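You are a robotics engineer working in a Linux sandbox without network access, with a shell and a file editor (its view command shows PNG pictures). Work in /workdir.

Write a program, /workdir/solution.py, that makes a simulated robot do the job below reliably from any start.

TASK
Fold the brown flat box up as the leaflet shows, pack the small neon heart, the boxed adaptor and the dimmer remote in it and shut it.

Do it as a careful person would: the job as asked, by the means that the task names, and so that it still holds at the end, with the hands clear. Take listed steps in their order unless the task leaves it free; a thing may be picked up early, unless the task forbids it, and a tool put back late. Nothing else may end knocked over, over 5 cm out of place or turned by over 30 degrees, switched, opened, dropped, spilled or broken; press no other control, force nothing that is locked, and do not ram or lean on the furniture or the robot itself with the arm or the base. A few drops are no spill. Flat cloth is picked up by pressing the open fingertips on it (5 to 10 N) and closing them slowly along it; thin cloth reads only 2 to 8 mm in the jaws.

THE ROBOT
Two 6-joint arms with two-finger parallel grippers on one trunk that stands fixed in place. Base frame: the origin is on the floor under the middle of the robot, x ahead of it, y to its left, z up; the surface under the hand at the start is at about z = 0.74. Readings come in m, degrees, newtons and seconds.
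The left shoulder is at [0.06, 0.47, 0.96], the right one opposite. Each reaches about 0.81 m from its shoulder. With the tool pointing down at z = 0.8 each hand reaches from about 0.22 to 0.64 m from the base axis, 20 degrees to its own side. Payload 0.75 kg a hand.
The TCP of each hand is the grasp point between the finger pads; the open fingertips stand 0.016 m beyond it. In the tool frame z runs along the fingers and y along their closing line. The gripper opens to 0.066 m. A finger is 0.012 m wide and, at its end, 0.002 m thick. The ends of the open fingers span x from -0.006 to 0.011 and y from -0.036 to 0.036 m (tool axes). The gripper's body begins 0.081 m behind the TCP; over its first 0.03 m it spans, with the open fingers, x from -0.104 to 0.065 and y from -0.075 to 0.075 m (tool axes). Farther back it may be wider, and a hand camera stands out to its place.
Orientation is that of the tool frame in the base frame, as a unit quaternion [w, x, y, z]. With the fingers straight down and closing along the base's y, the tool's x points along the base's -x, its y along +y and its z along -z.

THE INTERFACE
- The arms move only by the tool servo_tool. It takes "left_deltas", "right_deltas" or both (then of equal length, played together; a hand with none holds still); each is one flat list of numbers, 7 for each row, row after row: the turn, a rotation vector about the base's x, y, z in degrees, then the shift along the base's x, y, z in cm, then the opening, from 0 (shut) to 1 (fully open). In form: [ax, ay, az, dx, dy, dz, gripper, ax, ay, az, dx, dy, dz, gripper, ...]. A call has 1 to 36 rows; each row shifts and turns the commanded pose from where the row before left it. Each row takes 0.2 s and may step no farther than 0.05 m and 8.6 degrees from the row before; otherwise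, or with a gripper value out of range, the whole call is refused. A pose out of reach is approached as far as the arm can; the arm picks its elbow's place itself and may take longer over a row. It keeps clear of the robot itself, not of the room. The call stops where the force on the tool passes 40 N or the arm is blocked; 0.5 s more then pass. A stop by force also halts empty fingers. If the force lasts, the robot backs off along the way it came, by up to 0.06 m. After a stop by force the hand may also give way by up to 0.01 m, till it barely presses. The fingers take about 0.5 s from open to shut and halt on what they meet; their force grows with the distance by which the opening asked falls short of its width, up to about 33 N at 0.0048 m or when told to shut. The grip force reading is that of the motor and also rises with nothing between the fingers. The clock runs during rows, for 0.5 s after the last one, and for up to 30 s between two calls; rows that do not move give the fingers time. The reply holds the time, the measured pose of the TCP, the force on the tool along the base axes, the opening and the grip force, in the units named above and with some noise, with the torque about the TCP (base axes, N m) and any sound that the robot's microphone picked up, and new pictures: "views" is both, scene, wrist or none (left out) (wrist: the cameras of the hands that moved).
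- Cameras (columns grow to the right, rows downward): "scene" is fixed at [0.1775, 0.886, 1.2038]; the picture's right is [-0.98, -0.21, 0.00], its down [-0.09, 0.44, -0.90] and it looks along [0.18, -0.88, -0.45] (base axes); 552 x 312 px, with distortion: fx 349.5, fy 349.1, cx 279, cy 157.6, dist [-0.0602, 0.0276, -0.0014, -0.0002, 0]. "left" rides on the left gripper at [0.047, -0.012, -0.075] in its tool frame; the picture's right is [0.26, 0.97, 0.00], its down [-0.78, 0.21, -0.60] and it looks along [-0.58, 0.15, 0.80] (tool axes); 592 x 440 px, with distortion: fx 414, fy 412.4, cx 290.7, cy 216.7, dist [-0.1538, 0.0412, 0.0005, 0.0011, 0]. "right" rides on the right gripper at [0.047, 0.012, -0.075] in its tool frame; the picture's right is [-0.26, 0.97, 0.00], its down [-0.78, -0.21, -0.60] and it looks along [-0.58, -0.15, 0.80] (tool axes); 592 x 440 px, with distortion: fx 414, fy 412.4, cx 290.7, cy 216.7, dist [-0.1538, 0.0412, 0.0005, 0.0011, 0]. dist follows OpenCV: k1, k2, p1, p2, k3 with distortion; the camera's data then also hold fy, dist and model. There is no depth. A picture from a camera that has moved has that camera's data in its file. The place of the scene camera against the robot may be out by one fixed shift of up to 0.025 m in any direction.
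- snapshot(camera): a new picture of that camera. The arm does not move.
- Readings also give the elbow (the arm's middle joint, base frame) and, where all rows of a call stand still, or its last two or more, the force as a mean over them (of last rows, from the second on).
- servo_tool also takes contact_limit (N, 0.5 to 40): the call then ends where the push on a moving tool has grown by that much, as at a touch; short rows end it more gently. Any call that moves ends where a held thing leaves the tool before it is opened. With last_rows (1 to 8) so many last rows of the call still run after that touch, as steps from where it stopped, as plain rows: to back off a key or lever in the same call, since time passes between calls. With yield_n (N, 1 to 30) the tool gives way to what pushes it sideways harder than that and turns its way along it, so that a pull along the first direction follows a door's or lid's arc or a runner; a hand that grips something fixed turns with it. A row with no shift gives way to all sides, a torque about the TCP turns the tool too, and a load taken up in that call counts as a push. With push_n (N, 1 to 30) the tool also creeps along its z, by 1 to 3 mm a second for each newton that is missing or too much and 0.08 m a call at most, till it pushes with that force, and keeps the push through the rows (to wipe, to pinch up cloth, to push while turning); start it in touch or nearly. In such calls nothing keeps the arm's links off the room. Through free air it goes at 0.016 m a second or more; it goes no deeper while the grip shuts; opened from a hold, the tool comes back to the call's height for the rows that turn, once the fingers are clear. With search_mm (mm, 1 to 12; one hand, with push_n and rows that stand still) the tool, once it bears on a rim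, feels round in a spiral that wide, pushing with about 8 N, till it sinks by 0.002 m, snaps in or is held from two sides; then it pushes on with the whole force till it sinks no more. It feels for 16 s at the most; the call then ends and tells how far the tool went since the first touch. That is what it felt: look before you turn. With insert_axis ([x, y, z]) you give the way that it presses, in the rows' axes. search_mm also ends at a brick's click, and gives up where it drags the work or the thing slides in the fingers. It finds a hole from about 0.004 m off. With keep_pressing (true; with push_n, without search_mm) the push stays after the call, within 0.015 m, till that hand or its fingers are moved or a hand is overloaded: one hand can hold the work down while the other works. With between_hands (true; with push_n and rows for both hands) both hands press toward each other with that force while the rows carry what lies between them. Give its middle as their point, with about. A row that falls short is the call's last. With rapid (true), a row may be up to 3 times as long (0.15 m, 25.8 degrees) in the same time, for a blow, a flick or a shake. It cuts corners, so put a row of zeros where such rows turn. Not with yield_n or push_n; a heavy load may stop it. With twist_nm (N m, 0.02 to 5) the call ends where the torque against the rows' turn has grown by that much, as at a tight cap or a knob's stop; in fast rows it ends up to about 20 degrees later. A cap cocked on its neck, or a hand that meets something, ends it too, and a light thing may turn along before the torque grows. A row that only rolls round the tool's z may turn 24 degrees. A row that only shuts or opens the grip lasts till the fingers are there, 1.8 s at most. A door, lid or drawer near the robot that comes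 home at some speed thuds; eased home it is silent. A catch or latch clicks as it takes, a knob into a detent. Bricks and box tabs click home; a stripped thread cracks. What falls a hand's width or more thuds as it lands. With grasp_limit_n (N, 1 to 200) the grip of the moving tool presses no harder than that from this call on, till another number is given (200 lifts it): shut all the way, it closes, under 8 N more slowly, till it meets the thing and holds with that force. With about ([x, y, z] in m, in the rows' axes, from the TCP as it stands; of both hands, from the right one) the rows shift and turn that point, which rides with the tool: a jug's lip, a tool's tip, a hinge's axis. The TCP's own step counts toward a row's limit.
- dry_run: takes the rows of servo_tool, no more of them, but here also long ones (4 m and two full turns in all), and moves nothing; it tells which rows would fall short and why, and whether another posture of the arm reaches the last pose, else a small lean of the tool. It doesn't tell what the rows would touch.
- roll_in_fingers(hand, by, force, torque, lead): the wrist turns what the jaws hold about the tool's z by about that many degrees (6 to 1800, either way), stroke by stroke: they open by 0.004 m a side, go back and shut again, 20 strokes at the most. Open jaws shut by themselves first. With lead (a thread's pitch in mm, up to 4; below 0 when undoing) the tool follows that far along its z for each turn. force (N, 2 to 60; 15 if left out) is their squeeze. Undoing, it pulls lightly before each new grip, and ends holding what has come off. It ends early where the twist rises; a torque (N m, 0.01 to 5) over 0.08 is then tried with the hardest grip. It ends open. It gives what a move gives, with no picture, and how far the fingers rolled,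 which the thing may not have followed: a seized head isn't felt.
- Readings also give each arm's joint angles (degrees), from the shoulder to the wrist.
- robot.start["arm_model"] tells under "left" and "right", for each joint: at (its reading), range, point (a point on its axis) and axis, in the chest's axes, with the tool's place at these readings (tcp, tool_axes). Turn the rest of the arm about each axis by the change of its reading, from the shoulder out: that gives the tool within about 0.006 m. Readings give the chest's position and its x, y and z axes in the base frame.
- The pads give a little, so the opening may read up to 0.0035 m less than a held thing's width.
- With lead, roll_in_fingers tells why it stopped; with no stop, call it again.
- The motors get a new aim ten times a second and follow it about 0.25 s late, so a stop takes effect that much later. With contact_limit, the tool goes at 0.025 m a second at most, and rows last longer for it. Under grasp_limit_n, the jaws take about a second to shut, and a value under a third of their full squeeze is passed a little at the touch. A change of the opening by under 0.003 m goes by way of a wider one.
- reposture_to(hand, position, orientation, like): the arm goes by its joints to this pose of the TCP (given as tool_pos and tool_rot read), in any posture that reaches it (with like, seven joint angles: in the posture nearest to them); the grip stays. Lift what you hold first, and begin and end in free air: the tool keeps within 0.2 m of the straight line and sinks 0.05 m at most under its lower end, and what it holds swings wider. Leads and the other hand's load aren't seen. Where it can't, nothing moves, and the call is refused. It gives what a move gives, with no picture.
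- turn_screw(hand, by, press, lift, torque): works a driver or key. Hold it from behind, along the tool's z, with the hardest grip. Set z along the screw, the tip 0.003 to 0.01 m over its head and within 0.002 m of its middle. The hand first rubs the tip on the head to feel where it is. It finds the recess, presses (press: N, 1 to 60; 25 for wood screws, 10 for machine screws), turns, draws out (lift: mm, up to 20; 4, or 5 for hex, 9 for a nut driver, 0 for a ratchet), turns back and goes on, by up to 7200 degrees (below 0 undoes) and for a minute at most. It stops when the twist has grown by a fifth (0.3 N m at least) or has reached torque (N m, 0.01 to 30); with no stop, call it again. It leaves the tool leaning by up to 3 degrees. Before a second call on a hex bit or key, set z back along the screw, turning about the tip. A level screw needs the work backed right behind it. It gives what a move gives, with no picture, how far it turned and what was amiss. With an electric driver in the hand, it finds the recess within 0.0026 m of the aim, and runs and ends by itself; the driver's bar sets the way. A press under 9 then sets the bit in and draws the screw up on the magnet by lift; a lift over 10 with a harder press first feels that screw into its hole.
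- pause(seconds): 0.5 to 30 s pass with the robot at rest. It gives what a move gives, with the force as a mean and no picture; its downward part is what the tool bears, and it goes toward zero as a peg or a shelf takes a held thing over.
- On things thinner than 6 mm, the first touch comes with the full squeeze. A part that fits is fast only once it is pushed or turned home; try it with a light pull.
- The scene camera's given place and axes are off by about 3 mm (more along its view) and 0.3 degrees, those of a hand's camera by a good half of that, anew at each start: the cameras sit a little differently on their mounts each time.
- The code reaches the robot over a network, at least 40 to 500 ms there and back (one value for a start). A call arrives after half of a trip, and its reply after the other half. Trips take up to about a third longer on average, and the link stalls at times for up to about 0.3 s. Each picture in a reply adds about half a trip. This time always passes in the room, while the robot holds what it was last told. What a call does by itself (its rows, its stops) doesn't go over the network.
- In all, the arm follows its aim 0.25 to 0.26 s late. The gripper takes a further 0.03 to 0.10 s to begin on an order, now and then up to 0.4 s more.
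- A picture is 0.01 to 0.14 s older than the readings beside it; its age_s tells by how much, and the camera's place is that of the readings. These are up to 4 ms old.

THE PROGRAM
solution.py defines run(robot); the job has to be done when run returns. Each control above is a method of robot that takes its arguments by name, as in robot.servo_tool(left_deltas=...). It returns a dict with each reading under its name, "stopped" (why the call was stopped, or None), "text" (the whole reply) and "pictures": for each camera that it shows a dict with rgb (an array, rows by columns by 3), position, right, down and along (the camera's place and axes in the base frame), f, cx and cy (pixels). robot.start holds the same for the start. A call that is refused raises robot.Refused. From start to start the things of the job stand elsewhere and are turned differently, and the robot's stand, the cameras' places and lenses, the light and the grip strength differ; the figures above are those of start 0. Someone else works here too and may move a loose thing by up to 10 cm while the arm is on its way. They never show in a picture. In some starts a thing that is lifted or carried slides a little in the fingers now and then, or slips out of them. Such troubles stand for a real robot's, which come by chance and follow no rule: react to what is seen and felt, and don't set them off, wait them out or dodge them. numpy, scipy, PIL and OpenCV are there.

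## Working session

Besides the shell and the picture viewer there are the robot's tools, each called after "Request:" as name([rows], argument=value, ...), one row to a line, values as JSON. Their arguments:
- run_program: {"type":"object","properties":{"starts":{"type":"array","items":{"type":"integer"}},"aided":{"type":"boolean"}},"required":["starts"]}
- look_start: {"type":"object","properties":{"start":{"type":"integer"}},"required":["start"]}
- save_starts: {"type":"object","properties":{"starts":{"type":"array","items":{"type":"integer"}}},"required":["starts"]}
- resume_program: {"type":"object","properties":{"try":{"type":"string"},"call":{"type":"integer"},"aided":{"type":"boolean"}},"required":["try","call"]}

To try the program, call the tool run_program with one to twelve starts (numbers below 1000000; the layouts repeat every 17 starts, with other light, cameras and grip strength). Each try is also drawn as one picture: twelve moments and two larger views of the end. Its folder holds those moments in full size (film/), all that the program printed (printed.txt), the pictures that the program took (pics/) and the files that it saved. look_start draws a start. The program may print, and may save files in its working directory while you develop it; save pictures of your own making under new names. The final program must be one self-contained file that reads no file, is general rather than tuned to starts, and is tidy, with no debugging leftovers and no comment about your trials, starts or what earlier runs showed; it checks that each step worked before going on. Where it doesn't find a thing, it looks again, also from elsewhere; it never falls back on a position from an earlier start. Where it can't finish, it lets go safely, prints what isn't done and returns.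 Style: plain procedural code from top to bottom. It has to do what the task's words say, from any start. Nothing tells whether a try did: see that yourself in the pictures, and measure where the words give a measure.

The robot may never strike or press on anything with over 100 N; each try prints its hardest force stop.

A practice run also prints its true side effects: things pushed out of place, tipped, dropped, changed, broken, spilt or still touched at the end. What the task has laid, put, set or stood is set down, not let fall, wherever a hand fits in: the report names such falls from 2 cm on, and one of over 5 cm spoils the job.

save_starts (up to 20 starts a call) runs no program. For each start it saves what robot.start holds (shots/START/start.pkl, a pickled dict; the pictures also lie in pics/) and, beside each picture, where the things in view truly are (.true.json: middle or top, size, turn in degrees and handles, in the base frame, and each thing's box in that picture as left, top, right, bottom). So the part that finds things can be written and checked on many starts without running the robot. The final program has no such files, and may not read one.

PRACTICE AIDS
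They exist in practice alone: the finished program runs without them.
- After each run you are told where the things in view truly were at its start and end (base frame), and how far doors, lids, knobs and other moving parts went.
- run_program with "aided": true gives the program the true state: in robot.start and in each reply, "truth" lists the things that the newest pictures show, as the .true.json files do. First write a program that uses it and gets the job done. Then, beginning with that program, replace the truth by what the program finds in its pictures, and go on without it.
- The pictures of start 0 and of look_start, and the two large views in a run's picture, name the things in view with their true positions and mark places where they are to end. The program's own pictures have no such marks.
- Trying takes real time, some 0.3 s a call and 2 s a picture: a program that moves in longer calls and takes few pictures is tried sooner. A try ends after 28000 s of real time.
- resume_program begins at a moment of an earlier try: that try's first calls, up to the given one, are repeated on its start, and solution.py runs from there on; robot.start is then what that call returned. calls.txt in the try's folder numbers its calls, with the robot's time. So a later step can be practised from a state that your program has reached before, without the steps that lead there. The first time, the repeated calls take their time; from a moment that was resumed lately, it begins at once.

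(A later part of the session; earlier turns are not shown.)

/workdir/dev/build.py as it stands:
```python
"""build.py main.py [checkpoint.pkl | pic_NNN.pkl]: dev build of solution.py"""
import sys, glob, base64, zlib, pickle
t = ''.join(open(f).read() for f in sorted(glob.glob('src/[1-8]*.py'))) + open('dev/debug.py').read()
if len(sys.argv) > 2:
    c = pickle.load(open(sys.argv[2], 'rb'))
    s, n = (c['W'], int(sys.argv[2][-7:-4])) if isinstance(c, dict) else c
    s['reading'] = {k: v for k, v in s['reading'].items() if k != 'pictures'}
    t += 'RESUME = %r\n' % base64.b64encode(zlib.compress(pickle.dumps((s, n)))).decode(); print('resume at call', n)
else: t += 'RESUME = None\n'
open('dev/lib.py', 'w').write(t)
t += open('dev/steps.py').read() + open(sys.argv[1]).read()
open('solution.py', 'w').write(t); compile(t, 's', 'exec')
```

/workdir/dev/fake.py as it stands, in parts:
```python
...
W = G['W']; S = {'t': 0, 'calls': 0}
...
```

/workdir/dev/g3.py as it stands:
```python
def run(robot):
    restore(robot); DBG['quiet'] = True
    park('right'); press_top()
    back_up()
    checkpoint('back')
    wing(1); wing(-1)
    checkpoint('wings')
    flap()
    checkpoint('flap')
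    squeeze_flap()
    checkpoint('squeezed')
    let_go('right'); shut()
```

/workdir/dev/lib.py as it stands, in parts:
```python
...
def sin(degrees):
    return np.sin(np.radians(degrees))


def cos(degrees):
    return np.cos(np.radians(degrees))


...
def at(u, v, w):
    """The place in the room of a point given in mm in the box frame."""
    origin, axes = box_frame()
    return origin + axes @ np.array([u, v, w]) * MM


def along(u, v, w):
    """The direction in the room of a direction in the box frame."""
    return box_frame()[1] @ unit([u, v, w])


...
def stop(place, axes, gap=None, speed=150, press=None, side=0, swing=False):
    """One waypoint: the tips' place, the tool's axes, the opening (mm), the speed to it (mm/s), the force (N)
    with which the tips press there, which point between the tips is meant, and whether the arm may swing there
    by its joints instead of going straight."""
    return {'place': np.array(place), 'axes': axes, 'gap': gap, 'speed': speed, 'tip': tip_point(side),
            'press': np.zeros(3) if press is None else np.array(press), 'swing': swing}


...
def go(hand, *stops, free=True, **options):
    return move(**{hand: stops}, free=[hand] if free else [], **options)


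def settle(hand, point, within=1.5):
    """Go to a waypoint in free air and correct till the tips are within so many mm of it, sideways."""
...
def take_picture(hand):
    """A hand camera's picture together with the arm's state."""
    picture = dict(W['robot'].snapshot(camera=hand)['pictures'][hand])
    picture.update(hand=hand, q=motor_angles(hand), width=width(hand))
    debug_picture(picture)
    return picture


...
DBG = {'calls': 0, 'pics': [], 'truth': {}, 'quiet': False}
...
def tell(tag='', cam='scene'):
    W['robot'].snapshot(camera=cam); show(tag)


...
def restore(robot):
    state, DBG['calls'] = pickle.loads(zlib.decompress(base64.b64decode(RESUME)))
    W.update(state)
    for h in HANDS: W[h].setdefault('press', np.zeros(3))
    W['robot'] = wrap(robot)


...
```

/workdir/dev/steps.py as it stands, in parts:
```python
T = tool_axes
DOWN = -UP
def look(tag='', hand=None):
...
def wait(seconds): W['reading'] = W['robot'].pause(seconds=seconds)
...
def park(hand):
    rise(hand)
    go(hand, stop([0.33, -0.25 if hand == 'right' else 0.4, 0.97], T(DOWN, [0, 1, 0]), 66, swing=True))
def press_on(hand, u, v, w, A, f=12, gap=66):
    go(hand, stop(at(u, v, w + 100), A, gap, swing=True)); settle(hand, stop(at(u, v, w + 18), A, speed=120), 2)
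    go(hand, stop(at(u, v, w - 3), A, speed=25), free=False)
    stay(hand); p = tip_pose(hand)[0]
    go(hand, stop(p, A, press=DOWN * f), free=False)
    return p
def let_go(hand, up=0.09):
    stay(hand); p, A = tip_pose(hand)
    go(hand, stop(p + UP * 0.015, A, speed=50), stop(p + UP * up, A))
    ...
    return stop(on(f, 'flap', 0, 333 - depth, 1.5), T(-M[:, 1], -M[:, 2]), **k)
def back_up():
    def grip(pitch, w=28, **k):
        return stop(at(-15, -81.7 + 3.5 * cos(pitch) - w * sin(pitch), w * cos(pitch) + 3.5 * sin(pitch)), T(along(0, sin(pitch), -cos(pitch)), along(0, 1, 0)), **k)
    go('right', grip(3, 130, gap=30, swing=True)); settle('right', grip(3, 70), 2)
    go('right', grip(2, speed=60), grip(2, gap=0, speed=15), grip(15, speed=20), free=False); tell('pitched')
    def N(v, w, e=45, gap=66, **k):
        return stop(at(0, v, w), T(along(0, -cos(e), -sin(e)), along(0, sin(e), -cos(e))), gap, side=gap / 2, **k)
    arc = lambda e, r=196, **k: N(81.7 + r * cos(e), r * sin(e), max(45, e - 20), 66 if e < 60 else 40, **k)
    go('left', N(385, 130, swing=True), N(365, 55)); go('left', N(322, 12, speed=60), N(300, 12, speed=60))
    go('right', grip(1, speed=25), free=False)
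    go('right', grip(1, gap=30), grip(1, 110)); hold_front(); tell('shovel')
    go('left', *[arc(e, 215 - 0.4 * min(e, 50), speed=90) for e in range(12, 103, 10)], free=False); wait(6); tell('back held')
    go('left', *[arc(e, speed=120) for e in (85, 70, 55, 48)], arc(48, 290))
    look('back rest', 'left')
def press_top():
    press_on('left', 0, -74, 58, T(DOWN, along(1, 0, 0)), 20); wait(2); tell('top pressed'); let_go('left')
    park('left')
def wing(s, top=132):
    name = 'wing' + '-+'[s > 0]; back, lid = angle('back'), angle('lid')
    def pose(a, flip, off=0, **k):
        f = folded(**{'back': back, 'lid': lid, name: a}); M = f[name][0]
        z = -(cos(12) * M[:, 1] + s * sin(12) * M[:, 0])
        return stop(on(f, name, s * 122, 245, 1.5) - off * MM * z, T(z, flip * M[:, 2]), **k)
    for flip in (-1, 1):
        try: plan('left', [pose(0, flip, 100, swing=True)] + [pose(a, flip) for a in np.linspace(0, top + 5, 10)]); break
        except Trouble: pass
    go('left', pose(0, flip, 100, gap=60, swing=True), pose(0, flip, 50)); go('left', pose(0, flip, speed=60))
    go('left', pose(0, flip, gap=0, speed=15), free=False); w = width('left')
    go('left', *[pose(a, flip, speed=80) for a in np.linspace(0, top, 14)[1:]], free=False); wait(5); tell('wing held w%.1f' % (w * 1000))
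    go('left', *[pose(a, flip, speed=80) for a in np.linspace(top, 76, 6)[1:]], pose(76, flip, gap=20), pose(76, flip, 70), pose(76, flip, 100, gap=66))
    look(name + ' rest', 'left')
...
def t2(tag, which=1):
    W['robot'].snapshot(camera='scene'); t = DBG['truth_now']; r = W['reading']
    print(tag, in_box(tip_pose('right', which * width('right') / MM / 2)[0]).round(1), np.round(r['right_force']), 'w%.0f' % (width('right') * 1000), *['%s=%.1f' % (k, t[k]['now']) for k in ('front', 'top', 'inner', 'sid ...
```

```bash
cd /workdir; cat src/40_see.py; cat dev/debug.py; cat dev/pv.py; cat dev/m.py; cat dev/fake.py
```

```text
# ---------------------------------------------------------------- seeing the box

CAMERA_PLACE = np.array([0.047, -0.0125, -0.0754])
CAMERA_AXES = Rotation.from_matrix([[0.255, -0.776, -0.577], [0.967, 0.205, 0.151], [0., -0.596, 0.803]]).as_matrix()


def set_up_estimate():
    W['x'] = np.zeros(SIZE)
    W['x'][3] = 0.74
    spread = np.full(SIZE, 1e-4)
    spread[BOX] = 0.03, 0.03, 0.1, 0.001
    for hand in HANDS:
        spread[ZEROS[hand]] = np.radians([0.6, 0.5, 0.6, 1.0, 2.5, 2.5])
        spread[MOUNT[hand]] = [0.001] * 3 + [0.003] * 3
    W['P'] = np.diag(spread ** 2)


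def doubt(index, spread):
    """Widen the estimate's spread of some values, as after a thing was touched."""
    index = np.arange(SIZE)[index]
    W['P'][index, index] += np.square(spread)


def take_picture(hand):
    """A hand camera's picture together with the arm's state."""
    picture = dict(W['robot'].snapshot(camera=hand)['pictures'][hand])
    picture.update(hand=hand, q=motor_angles(hand), width=width(hand))
    debug_picture(picture)
    return picture


def camera_pose(picture, x):
    """The camera's place and axes, and their derivative (shift, turn) by the estimate."""
    hand = picture['hand']
    flip = np.diag([1, 1 if hand == 'left' else -1, 1])
    tcp, axes, jacobian = forward(hand, picture['q'] + x[ZEROS[hand]] + x[PLAY])
    mount = x[MOUNT[hand]]
    place = tcp + axes @ (flip @ CAMERA_PLACE + mount[:3])
    view = axes @ spin(mount[3:]) @ flip @ CAMERA_AXES @ np.diag([flip[1, 1], 1, 1])
    slope = np.zeros((6, SIZE))
    jacobian[:3] += np.cross(jacobian[3:].T, place - tcp).T
    slope[:, ZEROS[hand]] = slope[:, PLAY] = jacobian
    slope[:, MOUNT[hand]] = np.kron(np.eye(2), axes)
    return place, view, slope


def project(picture, place, view, points):
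    """Pixels of points, and whether they lie in the picture."""
    local = (points - place) @ view
    depth = np.maximum(local[..., 2], 1e-3)
    a, b = local[..., 0] / depth, local[..., 1] / depth
    k1, k2, p1, p2 = picture['dist'][:4]
    r2 = a * a + b * b
    bend = 1 + k1 * r2 + k2 * r2 * r2
    column = picture['f'] * (a * bend + 2 * p1 * a * b + p2 * (r2 + 2 * a * a)) + picture['cx']
    row = picture['fy'] * (b * bend + p1 * (r2 + 2 * b * b) + 2 * p2 * a * b) + picture['cy']
    rows, columns = picture['rgb'].shape[:2]
    seen = (local[..., 2] > 0.02) & (r2 < 1.5) & (column > 2) & (column < columns - 3) & (row > 2) & (row < rows - 3)
    return np.stack([column, row], -1), seen


def flat_edges():
    """Points along the flat blank's outline, with the outline's direction at them (m)."""
    outlines = [np.array(panel[3], float) for panel in PANELS.values()]
    points, ways = [], []
    for outline in outlines + [np.array(slot) for slot in SLOTS]:
        for a, b in zip(outline, np.roll(outline, -1, 0)):
            count = max(1, int(np.linalg.norm(b - a) / 4))
            way = unit(b - a)
            for t in (np.arange(count) + 0.5) / count:
                point = a + (b - a) * t
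                beside = point + 4 * np.array([way[1], -way[0]])
                covered = any(cv2.pointPolygonTest(o.astype('f4'), beside, False) >= 0 for o in outlines)
                if not covered or not any(outline is o for o in outlines):
                    points.append([*point, CARD])
                    ways.append([*way, 0])
    return np.array(points) * MM, np.array(ways)


FLAT_POINTS, FLAT_WAYS = flat_edges()


def brownness(rgb):
    rgb = cv2.GaussianBlur(rgb.astype('f4'), (0, 0), 0.7)
    return 0.3 * rgb[..., 0] + 0.7 * rgb[..., 1] - rgb[..., 2]


def robot_mask(rgb):
    """Pixels on or next to the black parts of the robot."""
    dark = (cv2.GaussianBlur(rgb.max(2), (0, 0), 1) < 60).astype('u1')
    return cv2.dilate(cv2.morphologyEx(dark, cv2.MORPH_OPEN, np.ones((7, 7))), np.ones((9, 9))).astype('f4')


def sample(image, pixels, outside):
    return map_coordinates(image, [pixels[..., 1], pixels[..., 0]], order=1, cval=outside)


def fit_flat(picture):
    """Correct the estimate by the flat blank's outline in one picture."""
    W['x'][PLAY] = 0
    W['P'][PLAY] = W['P'][:, PLAY] = 0
    doubt(PLAY, np.radians(0.07))
    brown, mask = brownness(picture['rgb']), robot_mask(picture['rgb'])
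    prior, firmness = W['x'], np.linalg.inv(W['P'])
    x = prior.copy()
    for reach in (40, 40, 30, 20, 12, 8, 5, 3, 3):
        place, view, slope = camera_pose(picture, x)
        origin, axes = box_frame(x)
        points = origin + FLAT_POINTS @ axes.T
        pixels, seen = project(picture, place, view, points)
        gradient = np.stack([project(picture, place, view, points + e * 1e-5)[0] - pixels for e in np.eye(3)], -1) / 1e-5
        way = np.einsum('nij,nj->ni', gradient, FLAT_WAYS @ axes.T)
        normal = np.c_[-way[:, 1], way[:, 0]] / (np.linalg.norm(way, axis=1)[:, None] + 1e-9)
        steps = np.arange(-reach - 1.5, reach + 1.6, 0.5)
        line = pixels[:, None] + normal[:, None] * steps[:, None]
        profile = sample(brown, line, np.nan)
        drop = np.nan_to_num(profile[:, :-6] - profile[:, 6:]) * (sample(mask, line[:, 3:-3], 1) < 0.01)
        steps = steps[3:-3]
        best = np.argmax((drop * np.exp(-(steps / (1.5 * reach)) ** 2))[:, 1:-1], 1) + 1
        a, b, c = (drop[np.arange(len(best)), best + k] for k in (-1, 0, 1))
        offset = steps[best] + 0.5 * np.clip(0.5 * (a - c) / (a - 2 * b + c - 1e-9), -1, 1)
        seen &= sample(mask, pixels, 1) < 0.01
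        good = seen & (b > 10)
        pull = np.einsum('ni,nij->nj', normal, gradient)[good]
        rows = -np.c_[pull, np.cross(points[good] - place, pull)] @ slope
        rows[:, [0, 1, 3]] = pull
        rows[:, 2] = np.cross(points[good] - origin, pull)[:, 2]
        offset, step, noise = offset[good], np.zeros(SIZE), max(0.6, reach / 6)
        for k in range(6):
            weight = 1 / (1 + ((offset - rows @ step) / (noise * (1 + 8 / (1 + k * k)))) ** 2) / (3 * noise) ** 2
            total = firmness + rows.T @ (rows * weight[:, None])
            step = np.linalg.solve(total, rows.T @ (weight * offset) + firmness @ (prior - x))
        x = x + step
    share = np.sum(np.abs(offset - rows @ step) < 1.2) / max(seen.sum(), 1)
    debug_fit(picture, seen.sum(), share, x)
    if share < 0.6 or seen.sum() < 40:
        return False
    W['x'], W['P'] = x, np.linalg.inv(total)
    return True


import pickle, base64, zlib, time
np.set_printoptions(precision=3, suppress=True, linewidth=200)
DBG = {'calls': 0, 'pics': [], 'truth': {}, 'quiet': False}
SHORT = {'left side': 'side-', 'right side': 'side+', 'front wall': 'front', 'back wall': 'back', 'wall top': 'top', 'inner wall': 'inner',
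         'left front ear': 'front ear-', 'right front ear': 'front ear+', 'left back ear': 'back ear-', 'right back ear': 'back ear+',
         'lid': 'lid', 'lid flap': 'flap', 'left lid wing': 'wing-', 'right lid wing': 'wing+'}


def wrap(robot):
    def proxy(name):
        def call(**k):
            if name != 'dry_run':
                DBG['calls'] += 1
            r = getattr(robot, name)(**k)
            if 'truth' in r:
                DBG['truth_now'] = things(r)
                DBG['truth'].update(things(r))
            return r
        return staticmethod(call)
    if 'truth' in robot.start:
        DBG['truth'].update(things(robot.start))
    return type('R', (), dict({n: proxy(n) for n in ('servo_tool', 'snapshot', 'pause', 'dry_run', 'reposture_to')}, start=robot.start, Refused=robot.Refused))


def things(r):
    t = r['truth']
    t = t['things'] if isinstance(t, dict) else t
    return {SHORT.get(a['name'].replace('brown flat box ', ''), a['name']): a for a in t}


def in_box(p):
    o, A = box_frame()
    return A.T @ (p - o) * 1000


def debug_call(paths):
    r = W['reading']
    if DBG['quiet'] and not r['stopped'] and 'click' not in r['text'] and 'thud' not in r['text'] and 'out of reach' not in r['text']:
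        return
    s = '#%d t%.0f' % (DBG['calls'], r['clock'])
    for h in paths:
        p, A = tip_pose(h)
        g, B, _ = forward(h, W[h]['goal'] + W['x'][ZEROS[h]])
        R = box_frame()[1].T
        s += ' %s %s e%s F%s w%.1f' % (h[0], in_box(p).round(1), (R @ (p - g - B @ TIP) * 1000).round(1), (R @ r[h + '_force']).round(0), width(h) * 1000)
    extra = [l for l in r['text'].split('\n') if not l.startswith(('left_', 'right_', 'clock', 'chest', 'left joints', 'right joints'))]
    import re
    print(s, re.sub(r'stops so far: \d+, the hardest at \d+ N', '', ' '.join(extra)))


def debug_picture(picture):
    n = len(DBG['pics'])
    DBG['pics'].append(n)
    with open('pic_%03d.pkl' % DBG['calls'], 'wb') as f:
        pickle.dump(dict(picture=picture, W={k: v for k, v in W.items() if k != 'robot'}, truth=DBG.get('truth_now')), f)


def tell(tag='', cam='scene'):
    W['robot'].snapshot(camera=cam); show(tag)


def show(tag):
    t = DBG.get('truth_now', {})
    b = t.get('brown flat box')
    print('T%d' % DBG['calls'], tag, b and (*b['centre'], b['yaw'], b['tilt']), ' '.join('%s=%.0f' % (k.replace('ont ear', 'e').replace('ack ear', 'e'), v['now']) for k, v in sorted(t.items()) if abs(v.get('now', 0)) > 2))


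def true_box():
    t = DBG['truth_now']
    if 'brown flat box' in t:
        b = t['brown flat box']
        return np.array([b['centre'][0], b['centre'][1], np.radians(b['yaw'])])


def checkpoint(tag):
    print('CHECKPOINT', tag, DBG['calls'])
    with open('ck_%s.pkl' % tag, 'wb') as f:
        pickle.dump(({k: v for k, v in W.items() if k != 'robot'}, DBG['calls']), f)


def restore(robot):
    state, DBG['calls'] = pickle.loads(zlib.decompress(base64.b64decode(RESUME)))
    W.update(state)
    for h in HANDS: W[h].setdefault('press', np.zeros(3))
    W['robot'] = wrap(robot)


def debug_fit(picture, n, share, x):
    if not DBG['quiet'] or share < 0.8:
        print('fit', picture['hand'], n, round(share, 2), x[BOX], np.degrees(x[ZEROS[picture['hand']]]))

"""pv.py run cols scale [crop x0,y0,x1,y1] [calls...]: montage of the program's pictures"""
import sys,glob,pickle,cv2,numpy as np
run,cols,sc=glob.glob('runs/%s*'%sys.argv[1])[0],int(sys.argv[2]),float(sys.argv[3]);a=sys.argv[4:]
crop=[int(v) for v in a.pop(0).split(',')] if a and ',' in a[0] else [0,0,592,440]
ims=[]
for f in sorted(glob.glob(run+'/pic_*.pkl')):
    n=int(f[-7:-4])
    if a and str(n) not in a: continue
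    im=pickle.load(open(f,'rb'))['picture']['rgb'][crop[1]:crop[3],crop[0]:crop[2]]
    im=cv2.resize((255*(im/255)**0.8).astype('u1'),None,fx=sc,fy=sc,interpolation=cv2.INTER_CUBIC if sc>1 else cv2.INTER_AREA);cv2.putText(im,str(n),(4,16),0,0.55,(255,255,0),2);ims.append(im)
H=max(i.shape[0] for i in ims);Wd=max(i.shape[1] for i in ims);ims=[np.pad(i,((0,H-i.shape[0]),(0,Wd-i.shape[1]),(0,0))) for i in ims]
while len(ims)%cols:ims.append(ims[0]*0)
cv2.imwrite('tmp/a.png',np.vstack([np.hstack(ims[i:i+cols]) for i in range(0,len(ims),cols)])[...,::-1])
import sys
from PIL import Image, ImageDraw
# montage: m.py out cols scale files...
out,cols,sc=sys.argv[1],int(sys.argv[2]),float(sys.argv[3]);fs=sys.argv[4:]
ims=[Image.open(f).convert('RGB') for f in fs]
ims=[i.resize((int(i.width*sc),int(i.height*sc)),Image.LANCZOS) for i in ims]
w=max(i.width for i in ims);h=max(i.height for i in ims)
W=Image.new('RGB',(w*cols,h*((len(ims)+cols-1)//cols)))
for k,i in enumerate(ims):
    ImageDraw.Draw(i).text((3,3),'/'.join(fs[k].split('/')[-3::2]),fill=(255,255,0))
    W.paste(i,((k%cols)*w,(k//cols)*h))
W.save(out)
"""Runs solution.py against an ideal arm, to catch planning errors."""
import sys, pickle, os, numpy as np, traceback
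G = {}; exec(compile(open('/workdir/solution.py').read(), 'solution.py', 'exec'), G)
os.makedirs('/workdir/tmp/fake', exist_ok=True); os.chdir('/workdir/tmp/fake')
W = G['W']; S = {'t': 0, 'calls': 0}
start = pickle.load(open('/workdir/shots/%s/start.pkl' % (sys.argv[1] if len(sys.argv) > 1 else 4), 'rb'))
def reading():
    r = dict(W['reading'], stopped=None, text='', clock=S['t'], pictures=start['pictures']); r.pop('truth', None)
    for h in G['HANDS']:
        if 'goal' not in W[h]: continue
        q = W[h]['goal']; p, A, _ = G['forward'](h, q); x, y, z, w = G['Rotation'].from_matrix(A).as_quat()
        r.update({h + '_tool_pos': p, h + '_tool_rot': [w, x, y, z], h + '_joint angles': np.insert(np.degrees(q), 2, 0),
                  h + '_gripper_width': max(0.002, W[h]['grip'] * 0.066), h + '_finger_force': 5.0, h + '_force': np.zeros(3)})
    return r
class R:
    Refused = Exception
    start = start
    def servo_tool(**k):
        S['t'] += 0.7 + 0.2 * len(k.get('left_deltas') or k['right_deltas']) / 7; S['calls'] += 1
        return reading()
    def snapshot(**k): return reading()
    def pause(seconds): S['t'] += seconds; return reading()
G['t2'] = G['tell'] = lambda *a, **k: None; G['true_box'] = lambda: None; G['debug_call'] = lambda p: None
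G['DBG']['truth'] = __import__('collections').defaultdict(lambda: {'now': 80})
G['show'] = lambda tag: None
def fl(tag='', hand=None):
    n = tag.split(' rest')[0]
    if n == 'back': W['x'][G['ANGLE'][n]] = 0.9; W['x'][G['ANGLE']['lid']] = 0.05
    elif n == 'flap': W['x'][G['ANGLE'][n]] = 1.05
    elif n in G['ANGLE']: W['x'][G['ANGLE'][n]] = min(W['x'][G['ANGLE'][n]] + 0.58, 1.75)
G['look'] = fl; G['angle0'] = G['angle']; G['angle'] = lambda n: 90 if n == 'inner' else G['angle0'](n)
try: G['run'](R)
except Exception: print(traceback.format_exc()[-900:])
print('fake', S)
```

View /workdir/runs/043_start4/film.png

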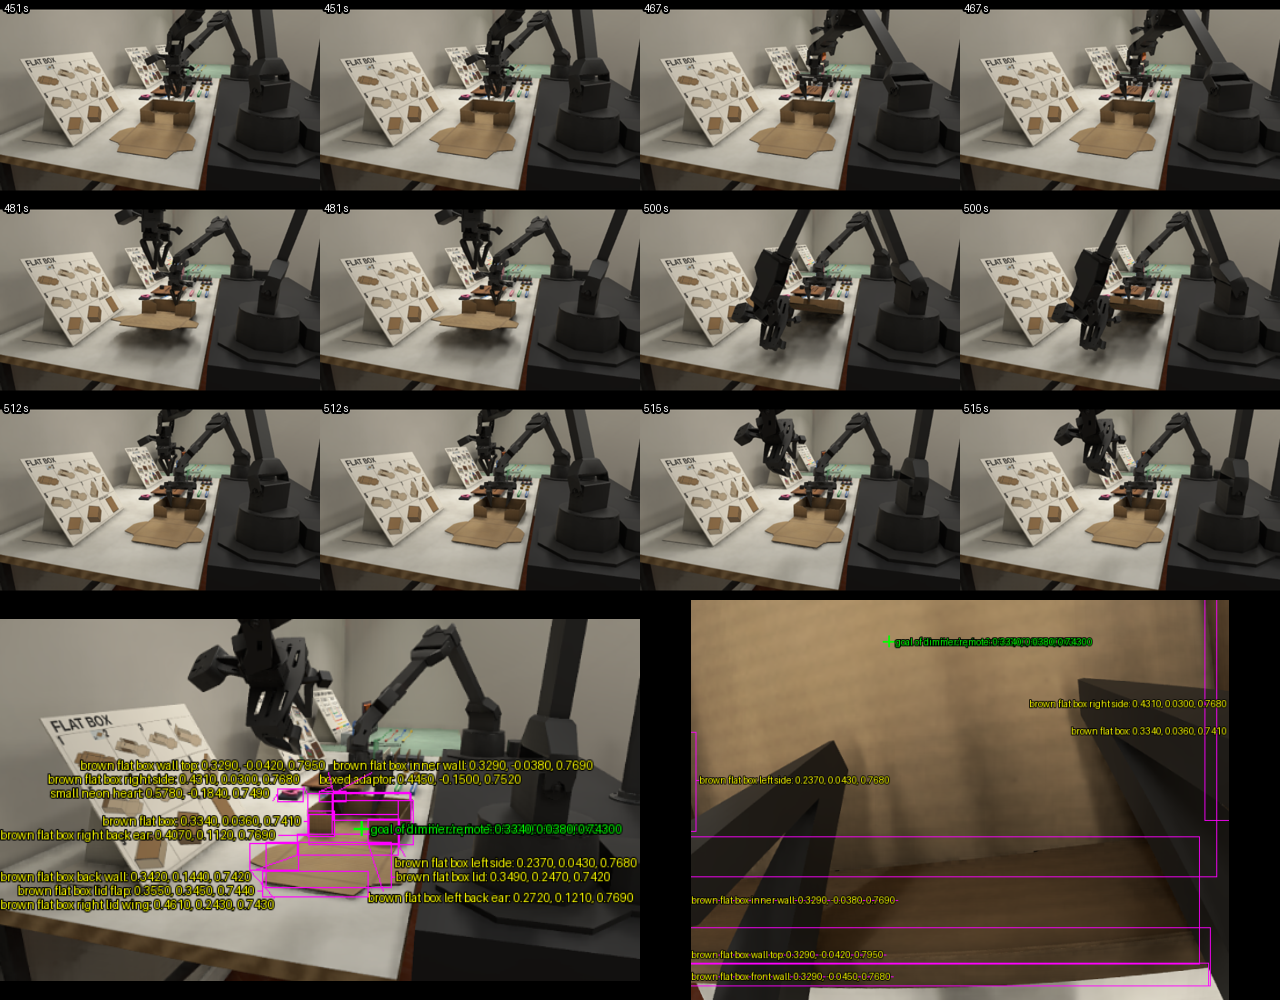

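```bash
cd /workdir; ls runs/043_start4 runs/043_start4/pics | tail -40; tail -40 runs/043_start4/calls.txt
```

```text
runs/043_start4:
calls.txt
ck_back.pkl
film
film.png
pic_291.pkl
pics
printed.txt
solution.py

runs/043_start4/pics:
316_scene.json
316_scene.png
324_scene.json
324_scene.png
335_scene.json
335_scene.png
338_scene.json
338_scene.png
340_left.json
340_left.png
252 431.1 s servo_tool
253 433.0 s servo_tool
254 438.8 s servo_tool
255 445.5 s pause
256 448.9 s servo_tool
257 450.4 s servo_tool
258 450.6 s snapshot
259 452.4 s servo_tool
260 453.2 s servo_tool
261 456.7 s servo_tool
262 459.9 s servo_tool
263 461.4 s servo_tool
264 463.1 s servo_tool
265 464.6 s servo_tool
266 467.3 s pause
267 467.5 s snapshot
268 469.6 s servo_tool
269 470.5 s servo_tool
270 473.6 s servo_tool
271 475.8 s servo_tool
272 476.9 s servo_tool
273 477.8 s servo_tool
274 481.1 s servo_tool
275 481.2 s snapshot
276 484.2 s servo_tool
277 486.2 s servo_tool
278 487.9 s servo_tool
279 490.1 s servo_tool
280 493.6 s servo_tool
281 495.1 s servo_tool
282 495.9 s servo_tool
283 496.8 s servo_tool
284 498.5 s servo_tool
285 499.5 s servo_tool
286 499.7 s snapshot
287 504.7 s servo_tool
288 511.4 s pause
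289 511.5 s snapshot
290 514.9 s servo_tool
291 515.0 s snapshot
```

```bash
cd /workdir; cut -c1-230 runs/041_start4/printed.txt | tail -60; echo; cut -c1-200 runs/042_start4/printed.txt | head -20
```

```text
T189 front ear+ (0.36, 0.226, 0.742, 3.0, 0) be+=-9 fre+=85 side+=86 side-=84
T204 front ear- (0.359, 0.224, 0.742, 3.0, 0) be+=-9 fre+=85 fre-=87 side+=86 side-=84
CHECKPOINT ears 205
up [-42.1 -78.2  71.7] [-2. -7.  0.] w66 front=90.5 top=4.3 inner=3.2 side+=85.1 front ear+=90.1 side-=89.8 front ear-=90.0 [0.357, 0.225, 0.742] 0
over [-39.4 -58.4  58.5] [ -6. -16.  29.] w65 front=91.1 top=69.8 inner=14.9 side+=85.5 front ear+=99.4 side-=89.5 front ear-=108.0 [0.357, 0.23, 0.741] 0
held [-39.2 -57.4  54.6] [ -4. -11.  24.] w64 front=90.9 top=87.6 inner=10.3 side+=89.9 front ear+=100.1 side-=90.1 front ear-=101.8 [0.357, 0.23, 0.741] 0
T219 front rest (0.357, 0.23, 0.741, 4.0, 0) be+=-9 front=51 fre+=85 fre-=87 side+=87 side-=90 top=48
CHECKPOINT front 220
T222 carried (0.372, 0.11, 0.741, -1.0, 0) front=51 fre+=85 fre-=87 side+=87 side-=90 top=48
b [-12.3 -45.1  42.2] [-2. -5.  6.] w50 front=90.5 top=97.1 inner=12.7 side+=90.4 front ear+=92.7 side-=89.9 front ear-=90.0 [0.372, 0.109, 0.741] 0
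#226 t381 r [-15.3 -76.1  18.6] e[ -0.3  -9.2 -18.1] F[2. 2. 4.] w49.2 
c [-15.2 -51.5  19.3] [2. 2. 4.] w49 front=90.5 top=98.2 inner=46.3 side+=90.4 front ear+=91.2 side-=90.0 front ear-=90.0 [0.372, 0.108, 0.741] 0
#228 t383 r [-16.8 -78.1  11.6] e[ -1.8  -6.1 -11.8] F[-0.  5.  6.] w32.3 
d [-16.8 -62.   11.9] [-0.  5.  6.] w32 front=90.4 top=97.8 inner=59.6 side+=90.4 front ear+=89.9 side-=90.0 front ear-=89.9 [0.371, 0.105, 0.741] 0
#230 t384 r [-17.3 -78.2  11.2] e[-2.3 -2.2 -8.5] F[ 2.  6. -0.] w23.1 
e [-17.3 -66.6  11.6] [ 3.  6. -0.] w23 front=88.9 top=93.4 inner=67.8 side+=90.3 front ear+=89.6 side-=89.9 front ear-=89.6 [0.371, 0.103, 0.741] 0
#232 t386 r [-17.7 -80.3  11.3] e[-2.7 -2.3 -8.7] F[1. 4. 1.] w19.5 
f [-17.8 -70.6  11.5] [1. 4. 1.] w20 front=88.8 top=82.3 inner=84.2 side+=90.2 front ear+=89.6 side-=89.8 front ear-=89.5 [0.37, 0.102, 0.741] 0
#235 t389 r [-15.7 -84.4  15.2] e[-0.6 -6.4 -8.4] F[ 1.  1. -2.] w23.8 
T237 opened (0.371, 0.104, 0.741, -1.0, 0) front=90 fre+=90 fre-=90 inner=109 side+=90 side-=90 top=70
CHECKPOINT rolled 238
T250 back ear+ (0.371, 0.106, 0.743, 0.0, 1) be+=86 front=90 inner=106 side+=88 side-=89 top=70
T258 back ear- (0.37, 0.106, 0.742, 0.0, 0) be+=86 be-=87 front=90 inner=104 side+=88 side-=90 top=71
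CHECKPOINT backears 259
T264 pitched (0.37, 0.103, 0.762, 0.0, 14) be+=86 be-=86 front=90 inner=108 side+=88 side-=90 top=72
T274 shovel (0.37, 0.105, 0.743, 0.0, 1) be+=85 be-=86 front=90 inner=101 lid=3 side+=89 side-=90 top=78
#275 t483 l [  0.1 299.3  62.4] e[ 0.1 -2.1  1.9] F[-1. -3. -0.] w2.3 heard: click, click 
T276 flap pinched w2.3 (0.37, 0.105, 0.743, 0.0, 1) be+=85 be-=86 flap=29 front=90 inner=99 lid=7 side+=89 side-=89 top=80
T279 back held (0.37, 0.105, 0.741, 0.0, 0) back=66 be-=88 front=90 inner=99 lid=38 side+=89 side-=89 top=80
T281 back rest (0.371, 0.105, 0.741, 0.0, 0) back=28 be+=86 be-=87 flap=5 front=90 fre+=90 inner=99 lid=17 side+=89 side-=89 top=80
CHECKPOINT back 281
Traceback (most recent call last):
  File "solution.py", line 830, in run
    wing(1); wing(-1)
    ~~~~^^^
  File "solution.py", line 781, in wing
    go('left', *[pose(a, flip, speed=80) for a in np.linspace(0, top, 14)[1:]], free=False); wait(4); tell('wing held w%.1f' % (w * 1000))
    ~~^^^^^^^^^^^^^^^^^^^^^^^^^^^^^^^^^^^^^^^^^^^^^^^^^^^^^^^^^^^^^^^^^^^^^^^^^^^^^^^^^^^^^
  File "solution.py", line 324, in go
    return move(**{hand: stops}, free=[hand] if free else [], **options)
  File "solution.py", line 294, in move
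    paths = {hand: plan(hand, stops) for hand, stops in zip(HANDS, (left, right)) if len(stops)}
                   ~~~~^^^^^^^^^^^^^
  File "solution.py", line 266, in plan
    path = (swinging if point['swing'] else straight)(hand, q, point, least)
  File "solution.py", line 243, in straight
    raise Trouble(f'the {hand} hand cannot reach {point["place"].round(3)}')
<run_path>.Trouble: the left hand cannot reach [0.437 0.304 0.859]

T265 top pressed (0.37, 0.107, 0.742, 0.0, 0) be+=86 be-=87 front=89 inner=102 side+=88 side-=88 top=72
T271 pitched (0.369, 0.105, 0.759, 0.0, 12) be+=86 be-=86 front=90 inner=109 side+=88 side-=88 top=70
T281 shovel (0.371, 0.105, 0.742, 0.0, 0) be+=86 be-=86 front=90 inner=102 lid=4 side+=89 side-=89 top=78
T283 flap pinched w2.0 (0.371, 0.107, 0.744, 0.0, 2) be+=85 be-=86 flap=30 front=90 inner=99 lid=7 side+=89 side-=89 top=80
#284 t499 l [  1.6  12.5 211.5] e[ 1.6  4.  -6.4] F[-5.  6. -1.] w2.0 heard: click, click 
T286 back held (0.371, 0.107, 0.743, 0.0, 1) back=70 be-=88 flap=-7 front=90 inner=99 lid=50 side+=89 side-=89 top=80
T288 back rest (0.371, 0.107, 0.742, 0.0, 0) back=30 be+=86 be-=87 front=90 fre+=90 inner=99 lid=23 side+=89 side-=89 top=80
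CHECKPOINT back 288
T294 wing held w2.0 (0.371, 0.107, 0.743, 0.0, 1) back=33 be+=86 flap=-10 front=90 fre+=90 inner=99 lid=18 side+=89 top=80 wing+=131
T296 wing+ rest (0.371, 0.108, 0.742, 0.0, 0) be+=86 front=90 fre+=90 fre-=90 inner=99 lid=21 side+=89 side-=89 top=80 wing+=76
T302 wing held w2.0 (0.371, 0.108, 0.742, 0.0, 1) back=26 be-=87 flap=-9 front=90 fre+=90 fre-=90 inner=99 lid=24 side+=89 side-=89 top=80
T305 wing- rest None back=29 be-=87 flap=-2 inner=99 lid=20 side-=89 wing+=76 wing-=76
CHECKPOINT wings 305
T311 flap held None back=12 be-=87 flap=104 inner=99 lid=24 side-=89 top=80 wing+=76 wing-=76
T314 flap rest (0.371, 0.109, 0.741, 0.0, 0) back=24 be+=86 be-=87 flap=60 inner=99 lid=24 side+=89 side-=89 top=80 wing+=76 wing-=76
CHECKPOINT flap 314
T318 v120 w30.7 (0.371, 0.109, 0.741, 0.0, 0) back=13 be+=86 be-=87 flap=99 inner=99 lid=38 side+=89 side-=89 wing+=76 wing-=76
T321 v180 w4.0 (0.372, 0.108, 0.741, 0.0, 0) back=8 be+=86 be-=86 flap=172 inner=99 lid=45 side+=89 side-=89 top=80 wing+=76 wing-=76
T324 flap rest None back=20 be-=86 flap=103 inner=99 lid=24 side-=89 top=80 wing+=76 wing-=76
CHECKPOINT squeezed 324
```

```bash
cd /workdir
python3 - <<'E'
s=open('dev/steps.py').read()
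a=s.index('def back_up'); b=s.index('def wing(')
s=s[:a]+'''def wall_grip(pitch, w=28, **k):
    return stop(at(-15, -81.7 + 3.5 * cos(pitch) - w * sin(pitch), w * cos(pitch) + 3.5 * sin(pitch)), T(along(0, sin(pitch), -cos(pitch)), along(0, 1, 0)), **k)
def clicked(): return 'click' in W['reading']['text']
def seat():
    go('right', wall_grip(3, 130, gap=30, swing=True)); settle('right', wall_grip(3, 70), 2)
    go('right', wall_grip(1, 32, speed=60), wall_grip(1, 32, gap=0, speed=15), free=False, grasp_limit_n=14); t2('pinched')
    for w, f, pitch in ((28, 12, 1), (24, 22, 1), (22, 22, -8)):
        go('right', wall_grip(pitch, w, speed=15, press=DOWN * f), free=False); c = clicked(); t2('seat %s' % c)
        if c: break
    go('right', wall_grip(1, 26, speed=15), free=False, grasp_limit_n=200)
def hold_floor():
    press_on('right', -10, 10, 3, T(along(0, 0.58, -1), along(1, 0, 0)), 12)
def back_up():
    grip = wall_grip
    go('right', grip(15, speed=20), free=False); tell('pitched')
    def N(v, w, e=45, gap=66, **k):
        return stop(at(0, v, w), T(along(0, -cos(e), -sin(e)), along(0, sin(e), -cos(e))), gap, side=gap / 2, **k)
    arc = lambda e, r=196, **k: N(81.7 + r * cos(e), r * sin(e), max(45, e - 20), 66 if e < 60 else 40, **k)
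    go('left', N(385, 130, swing=True), N(365, 55)); go('left', N(322, 12, speed=60), N(300, 12, speed=60))
    go('right', grip(1, speed=25), free=False)
    go('right', grip(1, gap=30), grip(1, 110)); hold_floor(); tell('shovel')
    go('left', *[arc(e, 215 - 0.4 * min(e, 50), speed=90) for e in range(12, 103, 10)], free=False); wait(6); tell('back held')
    go('left', *[arc(e, speed=120) for e in (85, 70, 55, 48)], arc(48, 290))
    look('back rest', 'left')
'''+s[b:]
open('dev/steps.py','w').write(s)
s=open('dev/g3.py').read().replace("press_top()","seat()")
open('dev/g3.py','w').write(s)
E
python3 dev/build.py dev/g3.py runs/041_start4/ck_backears.pkl; python3 dev/fake.py | tail -8
```

```text
resume at call 259
                   ~~~~^^^^^^^^^^^^^
  File "solution.py", line 266, in plan
    path = (swinging if point['swing'] else straight)(hand, q, point, least)
  File "solution.py", line 243, in straight
    raise Trouble(f'the {hand} hand cannot reach {point["place"].round(3)}')
Trouble: the right hand cannot reach [0.355 0.031 0.762]

fake {'t': 11.7, 'calls': 7}
```

Request:
resume_program(try="041_start4", call=259, aided=true)

```text
start 4: the program crashed; ended at 469 s after 12 calls; force stops 1, the hardest at 40 N; side effects: order box is still touched; order box front is still touched; order box inner is still touched; order box does not stay where it was left; picture: runs/044_start4/film.png
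truly, at the start (base frame, m): brown flat box middle [0.391, 0.135, 0.741], turned -10.0 degrees; small neon heart middle [0.578, -0.184, 0.749], turned 95.0 degrees; brown flat box inside top [0.391, 0.137, 0.743], turned -10.0 degrees; boxed adaptor middle [0.445, -0.15, 0.752], turned -106.0 degrees; dimmer remote middle [0.322, -0.143, 0.748], turned -102.0 degrees; slotted deck middle [0.475, -0.35, 0.773], turned -90.0 degrees; brown flat box left side middle [0.27, 0.156, 0.741], turned to 0.0 degrees (shut 90.0, open 0.0); pink light bar middle [0.34, -0.355, 0.749], turned -90.0 degrees; deck rest middle [0.475, -0.35, 0.75], turned -90.0 degrees; brown flat box left front ear middle [0.252, 0.05, 0.741], turned to -0.0 degrees (shut 90.0, open 0.0); brown flat box front wall middle [0.373, 0.028, 0.741], turned to -0.0 degrees (shut 90.0, open 0.0); green light bar middle [0.295, -0.355, 0.749], turned -90.0 degrees; brown flat box wall top middle [0.368, -0.001, 0.741], turned to -0.0 degrees (shut 90.0, open 0.0); brown flat box left back ear middle [0.288, 0.262, 0.741], turned to 0.0 degrees (shut 90.0, open 0.0); brown flat box back wall middle [0.409, 0.242, 0.741], turned to -0.0 degrees (shut 90.0, open 0.0); blue light bar middle [0.25, -0.355, 0.749], turned -90.0 degrees
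truly, at the end (base frame, m): brown flat box middle [0.365, 0.095, 0.742], turned 0.0 degrees; small neon heart middle [0.578, -0.184, 0.749], turned 95.0 degrees; brown flat box inside top [0.365, 0.096, 0.743], turned 0.0 degrees; boxed adaptor middle [0.445, -0.15, 0.752], turned -106.0 degrees; dimmer remote middle [0.322, -0.143, 0.748], turned -102.0 degrees; brown flat box front wall middle [0.365, 0.013, 0.769], turned to 89.8 degrees (shut 90.0, open 0.0); brown flat box inner wall middle [0.365, 0.02, 0.771], turned to 108.6 degrees (shut 90.0, open 0.0); brown flat box wall top middle [0.365, 0.016, 0.796], turned to 69.5 degrees (shut 90.0, open 0.0); brown flat box left side middle [0.267, 0.094, 0.769], turned to 88.3 degrees (shut 90.0, open 0.0); brown flat box left back ear middle [0.296, 0.175, 0.769], turned to 85.8 degrees (shut 90.0, open 0.0); brown flat box right side middle [0.462, 0.095, 0.769], turned to 88.4 degrees (shut 90.0, open 0.0); brown flat box back wall middle [0.364, 0.203, 0.741], turned to 0.3 degrees (shut 90.0, open 0.0); brown flat box right back ear middle [0.432, 0.176, 0.769], turned to 84.9 degrees (shut 90.0, open 0.0); brown flat box lid middle [0.364, 0.306, 0.741], turned to 0.0 degrees (shut 90.0, open 0.0); brown flat box left lid wing middle [0.251, 0.309, 0.742], turned to 0.2 degrees (shut 90.0, open 0.0); brown flat box right lid wing middle [0.476, 0.31, 0.742], turned to 0.2 degrees (shut 90.0, open 0.0)
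truly, parts that move: brown flat box left side turns from 90 (shut) to 0 (open) degrees: 0 at the start, 0 to 90.2 on the way, 88.3 at the end; brown flat box left front ear turns from 90 (shut) to 0 (open) degrees: -0 at the start, -0 to -0 on the way, -0 at the end; brown flat box front wall turns from 90 (shut) to 0 (open) degrees: -0 at the start, -0 to 89.8 on the way, 89.8 at the end; brown flat box wall top turns from 90 (shut) to 0 (open) degrees: -0 at the start, -0 to 70.7 on the way, 69.5 at the end; brown flat box left back ear turns from 90 (shut) to 0 (open) degrees: 0 at the start, 0 to 86.6 on the way, 85.8 at the end; brown flat box back wall turns from 90 (shut) to 0 (open) degrees: -0 at the start, -0.2 to 0.3 on the way, 0.3 at the end; brown flat box inner wall turns from 90 (shut) to 0 (open) degrees: 103.8 at the start, 103.8 to 108.6 on the way, 108.6 at the end; brown flat box right back ear turns from 90 (shut) to 0 (open) degrees: 85.6 at the start, 84.9 to 85.6 on the way, 84.9 at the end
pinched [-14.1 -73.2  34.7] [-4. -6.  1.] w10 front=89.5 top=70.3 inner=104.4 side+=88.4 side-=90.2 [0.37, 0.105, 0.742] 0
seat False [-13.7 -72.6  32.8] [ 1.  3. 21.] w11 front=89.5 top=70.4 inner=104.4 side+=88.4 side-=88.2 [0.37, 0.106, 0.742] 0
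#270 t468 r [-22.4 -88.9   2.2] e[ -7.4 -10.3 -21.8] F[-2. -4.  2.] w10.6  stopped in row 2 (right hand): the force on the tool passed its limit at 40 N (the readings are from after the stop); the commanded pose is now the measured one
seat False [-22.4 -83.6   2.2] [-2. -4.  2.] w11 front=89.8 top=69.5 inner=108.6 side+=88.4 side-=88.3 [0.365, 0.095, 0.742] 0
Traceback (most recent call last):
  File "solution.py", line 837, in run
    park('right'); seat()
                   ~~~~^^
  File "solution.py", line 766, in seat
    go('right', wall_grip(pitch, w, speed=15, press=DOWN * f), free=False); c = clicked(); t2('seat %s' % c)
    ~~^^^^^^^^^^^^^^^^^^^^^^^^^^^^^^^^^^^^^^^^^^^^^^^^^^^^^^^^^^^^^^^^^^^^
  File "solution.py", line 324, in go
    return move(**{hand: stops}, free=[hand] if free else [], **options)
  File "solution.py", line 294, in move
    paths = {hand: plan(hand, stops) for hand, stops in zip(HANDS, (left, right)) if len(stops)}
                   ~~~~^^^^^^^^^^^^^
  File "solution.py", line 266, in plan
    path = (swinging if point['swing'] else straight)(hand, q, point, least)
  File "solution.py", line 243, in straight
    raise Trouble(f'the {hand} hand cannot reach {point["place"].round(3)}')
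<run_path>.Trouble: the right hand cannot reach [0.355 0.031 0.762]
```

```bash
cd /workdir; cat > dev/g4.py <<'E'
def run(robot):
    restore(robot); DBG['quiet'] = True
    park('right')
    G = lambda w, gap=None, **k: stop(at(-10, -78.2, w), T(along(0, sin(2), -cos(2)), along(0, 1, 0)), gap, **k)
    go('right', G(130, 30, swing=True)); settle('right', G(70), 2)
    go('right', G(14, speed=60)); t2('down')
    go('right', G(14, 0, speed=15), G(14, 0), G(14, 0), free=False); t2('pinched')
    wait(3); t2('3s')
    go('right', G(14, 0, press=DOWN * 15), free=False); t2('push')
    go('right', G(14, 0), free=False); t2('relax')
    for n in (20, 10, 5):
        go('right', G(14, 0), G(14, 0), free=False, grasp_limit_n=n); t2('N%d %.0f' % (n, W['reading']['right_finger_force']))
    go('right', G(14, 30), G(14, 30), free=False, grasp_limit_n=200); t2('open')
    go('right', G(100, 66)); take_picture('right')
    p = press_on('right', -10, -74, 58, T(DOWN, along(1, 0, 0)), 15); t2('ridge')
    go('right', stop(p, T(DOWN, along(1, 0, 0)), press=DOWN * 25), free=False); t2('ridge2')
    let_go('right'); t2('off'); take_picture('right')
E
python3 dev/build.py dev/g4.py runs/041_start4/ck_backears.pkl; python3 dev/fake.py | tail -3
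```

```text
resume at call 259
fake {'t': 33.300000000000004, 'calls': 19}
```

Request:
resume_program(try="041_start4", call=259, aided=true)

```text
start 4: the program ran to its end; ended at 492 s after 36 calls; force stops 0; side effects: none; picture: runs/045_start4/film.png
truly, at the start (base frame, m): brown flat box middle [0.391, 0.135, 0.741], turned -10.0 degrees; small neon heart middle [0.578, -0.184, 0.749], turned 95.0 degrees; brown flat box inside top [0.391, 0.137, 0.743], turned -10.0 degrees; boxed adaptor middle [0.445, -0.15, 0.752], turned -106.0 degrees; dimmer remote middle [0.322, -0.143, 0.748], turned -102.0 degrees; slotted deck middle [0.475, -0.35, 0.773], turned -90.0 degrees; brown flat box left side middle [0.27, 0.156, 0.741], turned to 0.0 degrees (shut 90.0, open 0.0); pink light bar middle [0.34, -0.355, 0.749], turned -90.0 degrees; deck rest middle [0.475, -0.35, 0.75], turned -90.0 degrees; brown flat box left front ear middle [0.252, 0.05, 0.741], turned to -0.0 degrees (shut 90.0, open 0.0); brown flat box front wall middle [0.373, 0.028, 0.741], turned to -0.0 degrees (shut 90.0, open 0.0); green light bar middle [0.295, -0.355, 0.749], turned -90.0 degrees; brown flat box wall top middle [0.368, -0.001, 0.741], turned to -0.0 degrees (shut 90.0, open 0.0); brown flat box left back ear middle [0.288, 0.262, 0.741], turned to 0.0 degrees (shut 90.0, open 0.0); brown flat box back wall middle [0.409, 0.242, 0.741], turned to -0.0 degrees (shut 90.0, open 0.0); blue light bar middle [0.25, -0.355, 0.749], turned -90.0 degrees
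truly, at the end (base frame, m): brown flat box middle [0.371, 0.103, 0.742], turned 0.0 degrees; small neon heart middle [0.578, -0.184, 0.749], turned 95.0 degrees; brown flat box inside top [0.371, 0.104, 0.743], turned 0.0 degrees; boxed adaptor middle [0.445, -0.15, 0.752], turned -106.0 degrees; dimmer remote middle [0.322, -0.143, 0.748], turned -102.0 degrees; brown flat box left back ear middle [0.303, 0.183, 0.768], turned to 86.3 degrees (shut 90.0, open 0.0); brown flat box wall top middle [0.371, 0.024, 0.794], turned to 91.3 degrees (shut 90.0, open 0.0); brown flat box inner wall middle [0.371, 0.028, 0.768], turned to 87.9 degrees (shut 90.0, open 0.0); brown flat box front wall middle [0.371, 0.021, 0.768], turned to 89.5 degrees (shut 90.0, open 0.0); brown flat box back wall middle [0.37, 0.211, 0.742], turned to -0.1 degrees (shut 90.0, open 0.0); brown flat box left side middle [0.274, 0.102, 0.768], turned to 89.3 degrees (shut 90.0, open 0.0); brown flat box right back ear middle [0.438, 0.184, 0.768], turned to 85.3 degrees (shut 90.0, open 0.0); brown flat box right side middle [0.467, 0.103, 0.768], turned to 89.3 degrees (shut 90.0, open 0.0); brown flat box lid middle [0.37, 0.314, 0.741], turned to 0.1 degrees (shut 90.0, open 0.0); brown flat box left lid wing middle [0.257, 0.317, 0.742], turned to 0.2 degrees (shut 90.0, open 0.0); brown flat box right lid wing middle [0.482, 0.318, 0.742], turned to 0.2 degrees (shut 90.0, open 0.0)
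truly, parts that move: brown flat box left side turns from 90 (shut) to 0 (open) degrees: 0 at the start, 0 to 90.2 on the way, 89.3 at the end; brown flat box left front ear turns from 90 (shut) to 0 (open) degrees: -0 at the start, -0 to -0 on the way, -0 at the end; brown flat box front wall turns from 90 (shut) to 0 (open) degrees: -0 at the start, -0 to 89.8 on the way, 89.5 at the end; brown flat box wall top turns from 90 (shut) to 0 (open) degrees: -0 at the start, -0 to 91.3 on the way, 91.3 at the end; brown flat box left back ear turns from 90 (shut) to 0 (open) degrees: 0 at the start, 0 to 86.6 on the way, 86.3 at the end; brown flat box back wall turns from 90 (shut) to 0 (open) degrees: -0 at the start, -1.9 to -0 on the way, -0.1 at the end; brown flat box inner wall turns from 90 (shut) to 0 (open) degrees: 103.8 at the start, 87.9 to 105.4 on the way, 87.9 at the end; brown flat box right back ear turns from 90 (shut) to 0 (open) degrees: 85.6 at the start, 85.3 to 85.6 on the way, 85.3 at the end
down [-10.5 -63.7  14.7] [ 1. -1.  2.] w30 front=89.4 top=70.7 inner=103.8 side+=88.4 side-=90.2 [0.37, 0.106, 0.742] 0
pinched [-10.7 -73.6  13.9] [-4. -6.  1.] w8 front=89.8 top=74.8 inner=105.4 side+=88.6 side-=89.0 [0.37, 0.107, 0.744] 0
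3s [-10.5 -73.3  14. ] [-3. -5.  0.] w8 front=89.8 top=74.8 inner=105.4 side+=88.6 side-=89.0 [0.37, 0.107, 0.744] 0
push [-10.  -73.1  13. ] [ 2.  2. 23.] w8 front=89.8 top=75.3 inner=105.0 side+=88.6 side-=89.0 [0.37, 0.107, 0.744] 0
relax [-10.3 -72.8  13.7] [-3. -6.  1.] w8 front=89.8 top=75.6 inner=104.7 side+=88.6 side-=89.0 [0.37, 0.107, 0.744] 0
N20 19 [ -9.3 -71.3  13.6] [-0. -1.  0.] w9 front=89.8 top=75.6 inner=104.7 side+=88.6 side-=89.0 [0.371, 0.109, 0.744] 0
N10 10 [ -9.8 -72.5  13.3] [-2. -3. -0.] w9 front=89.8 top=75.5 inner=104.7 side+=88.6 side-=89.0 [0.37, 0.108, 0.743] 0
N5 7 [ -8.9 -71.9  13.3] [-1. -0.  0.] w9 front=89.8 top=75.6 inner=104.7 side+=88.6 side-=89.0 [0.371, 0.108, 0.743] 0
open [ -8.9 -61.4  13.6] [-0. -1. -0.] w30 front=89.6 top=75.9 inner=103.1 side+=88.6 side-=89.0 [0.371, 0.107, 0.742] 0
#289 t487 r [ -8.8 -75.3  55.3] e[-0.3 -0.8 -2. ] F[-2. -1. 18.] w66.0 heard: click, click 
ridge [ 24.2 -75.5  55.3] [-2. -1. 18.] w66 front=89.5 top=82.9 inner=96.3 side+=88.8 side-=88.9 [0.371, 0.107, 0.742] 2
ridge2 [ 24.1 -75.6  54.6] [ 4.  5. 34.] w66 front=89.6 top=90.9 inner=88.3 side+=89.2 side-=89.2 [0.371, 0.107, 0.744] 0
off [ 28.  -72.  156.3] [-3. -6.  1.] w66 front=89.5 top=91.3 inner=87.9 side+=89.3 side-=89.3 [0.371, 0.103, 0.742] 0
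```

```bash
cd /workdir
ls runs/045_start4/*.pkl; python3 - <<'E'
s=open('dev/steps.py').read()
a=s.index('def seat'); b=s.index('def hold_floor')
s=s[:a]+s[b:]
s=s.replace("""    go('right', grip(15, speed=20), free=False); tell('pitched')""","""    go('right', grip(3, 130, gap=30, swing=True)); settle('right', grip(3, 70), 2)
    go('right', grip(2, speed=60), grip(2, gap=0, speed=15), grip(15, speed=20), free=False); tell('pitched')""")
open('dev/steps.py','w').write(s)
s=open('dev/g3.py').read().replace("park('right'); seat()","park('left'); look('start', 'right')")
open('dev/g3.py','w').write(s)
E
python3 dev/build.py dev/g3.py $(ls runs/045_start4/pic_*.pkl | tail -1); python3 dev/fake.py | tail -8
```

```text
runs/045_start4/pic_284.pkl
runs/045_start4/pic_295.pkl
resume at call 295
CHECKPOINT back 311
CHECKPOINT wings 323
CHECKPOINT flap 330
CHECKPOINT squeezed 336
fake {'t': 173.99999999999997, 'calls': 50}
```

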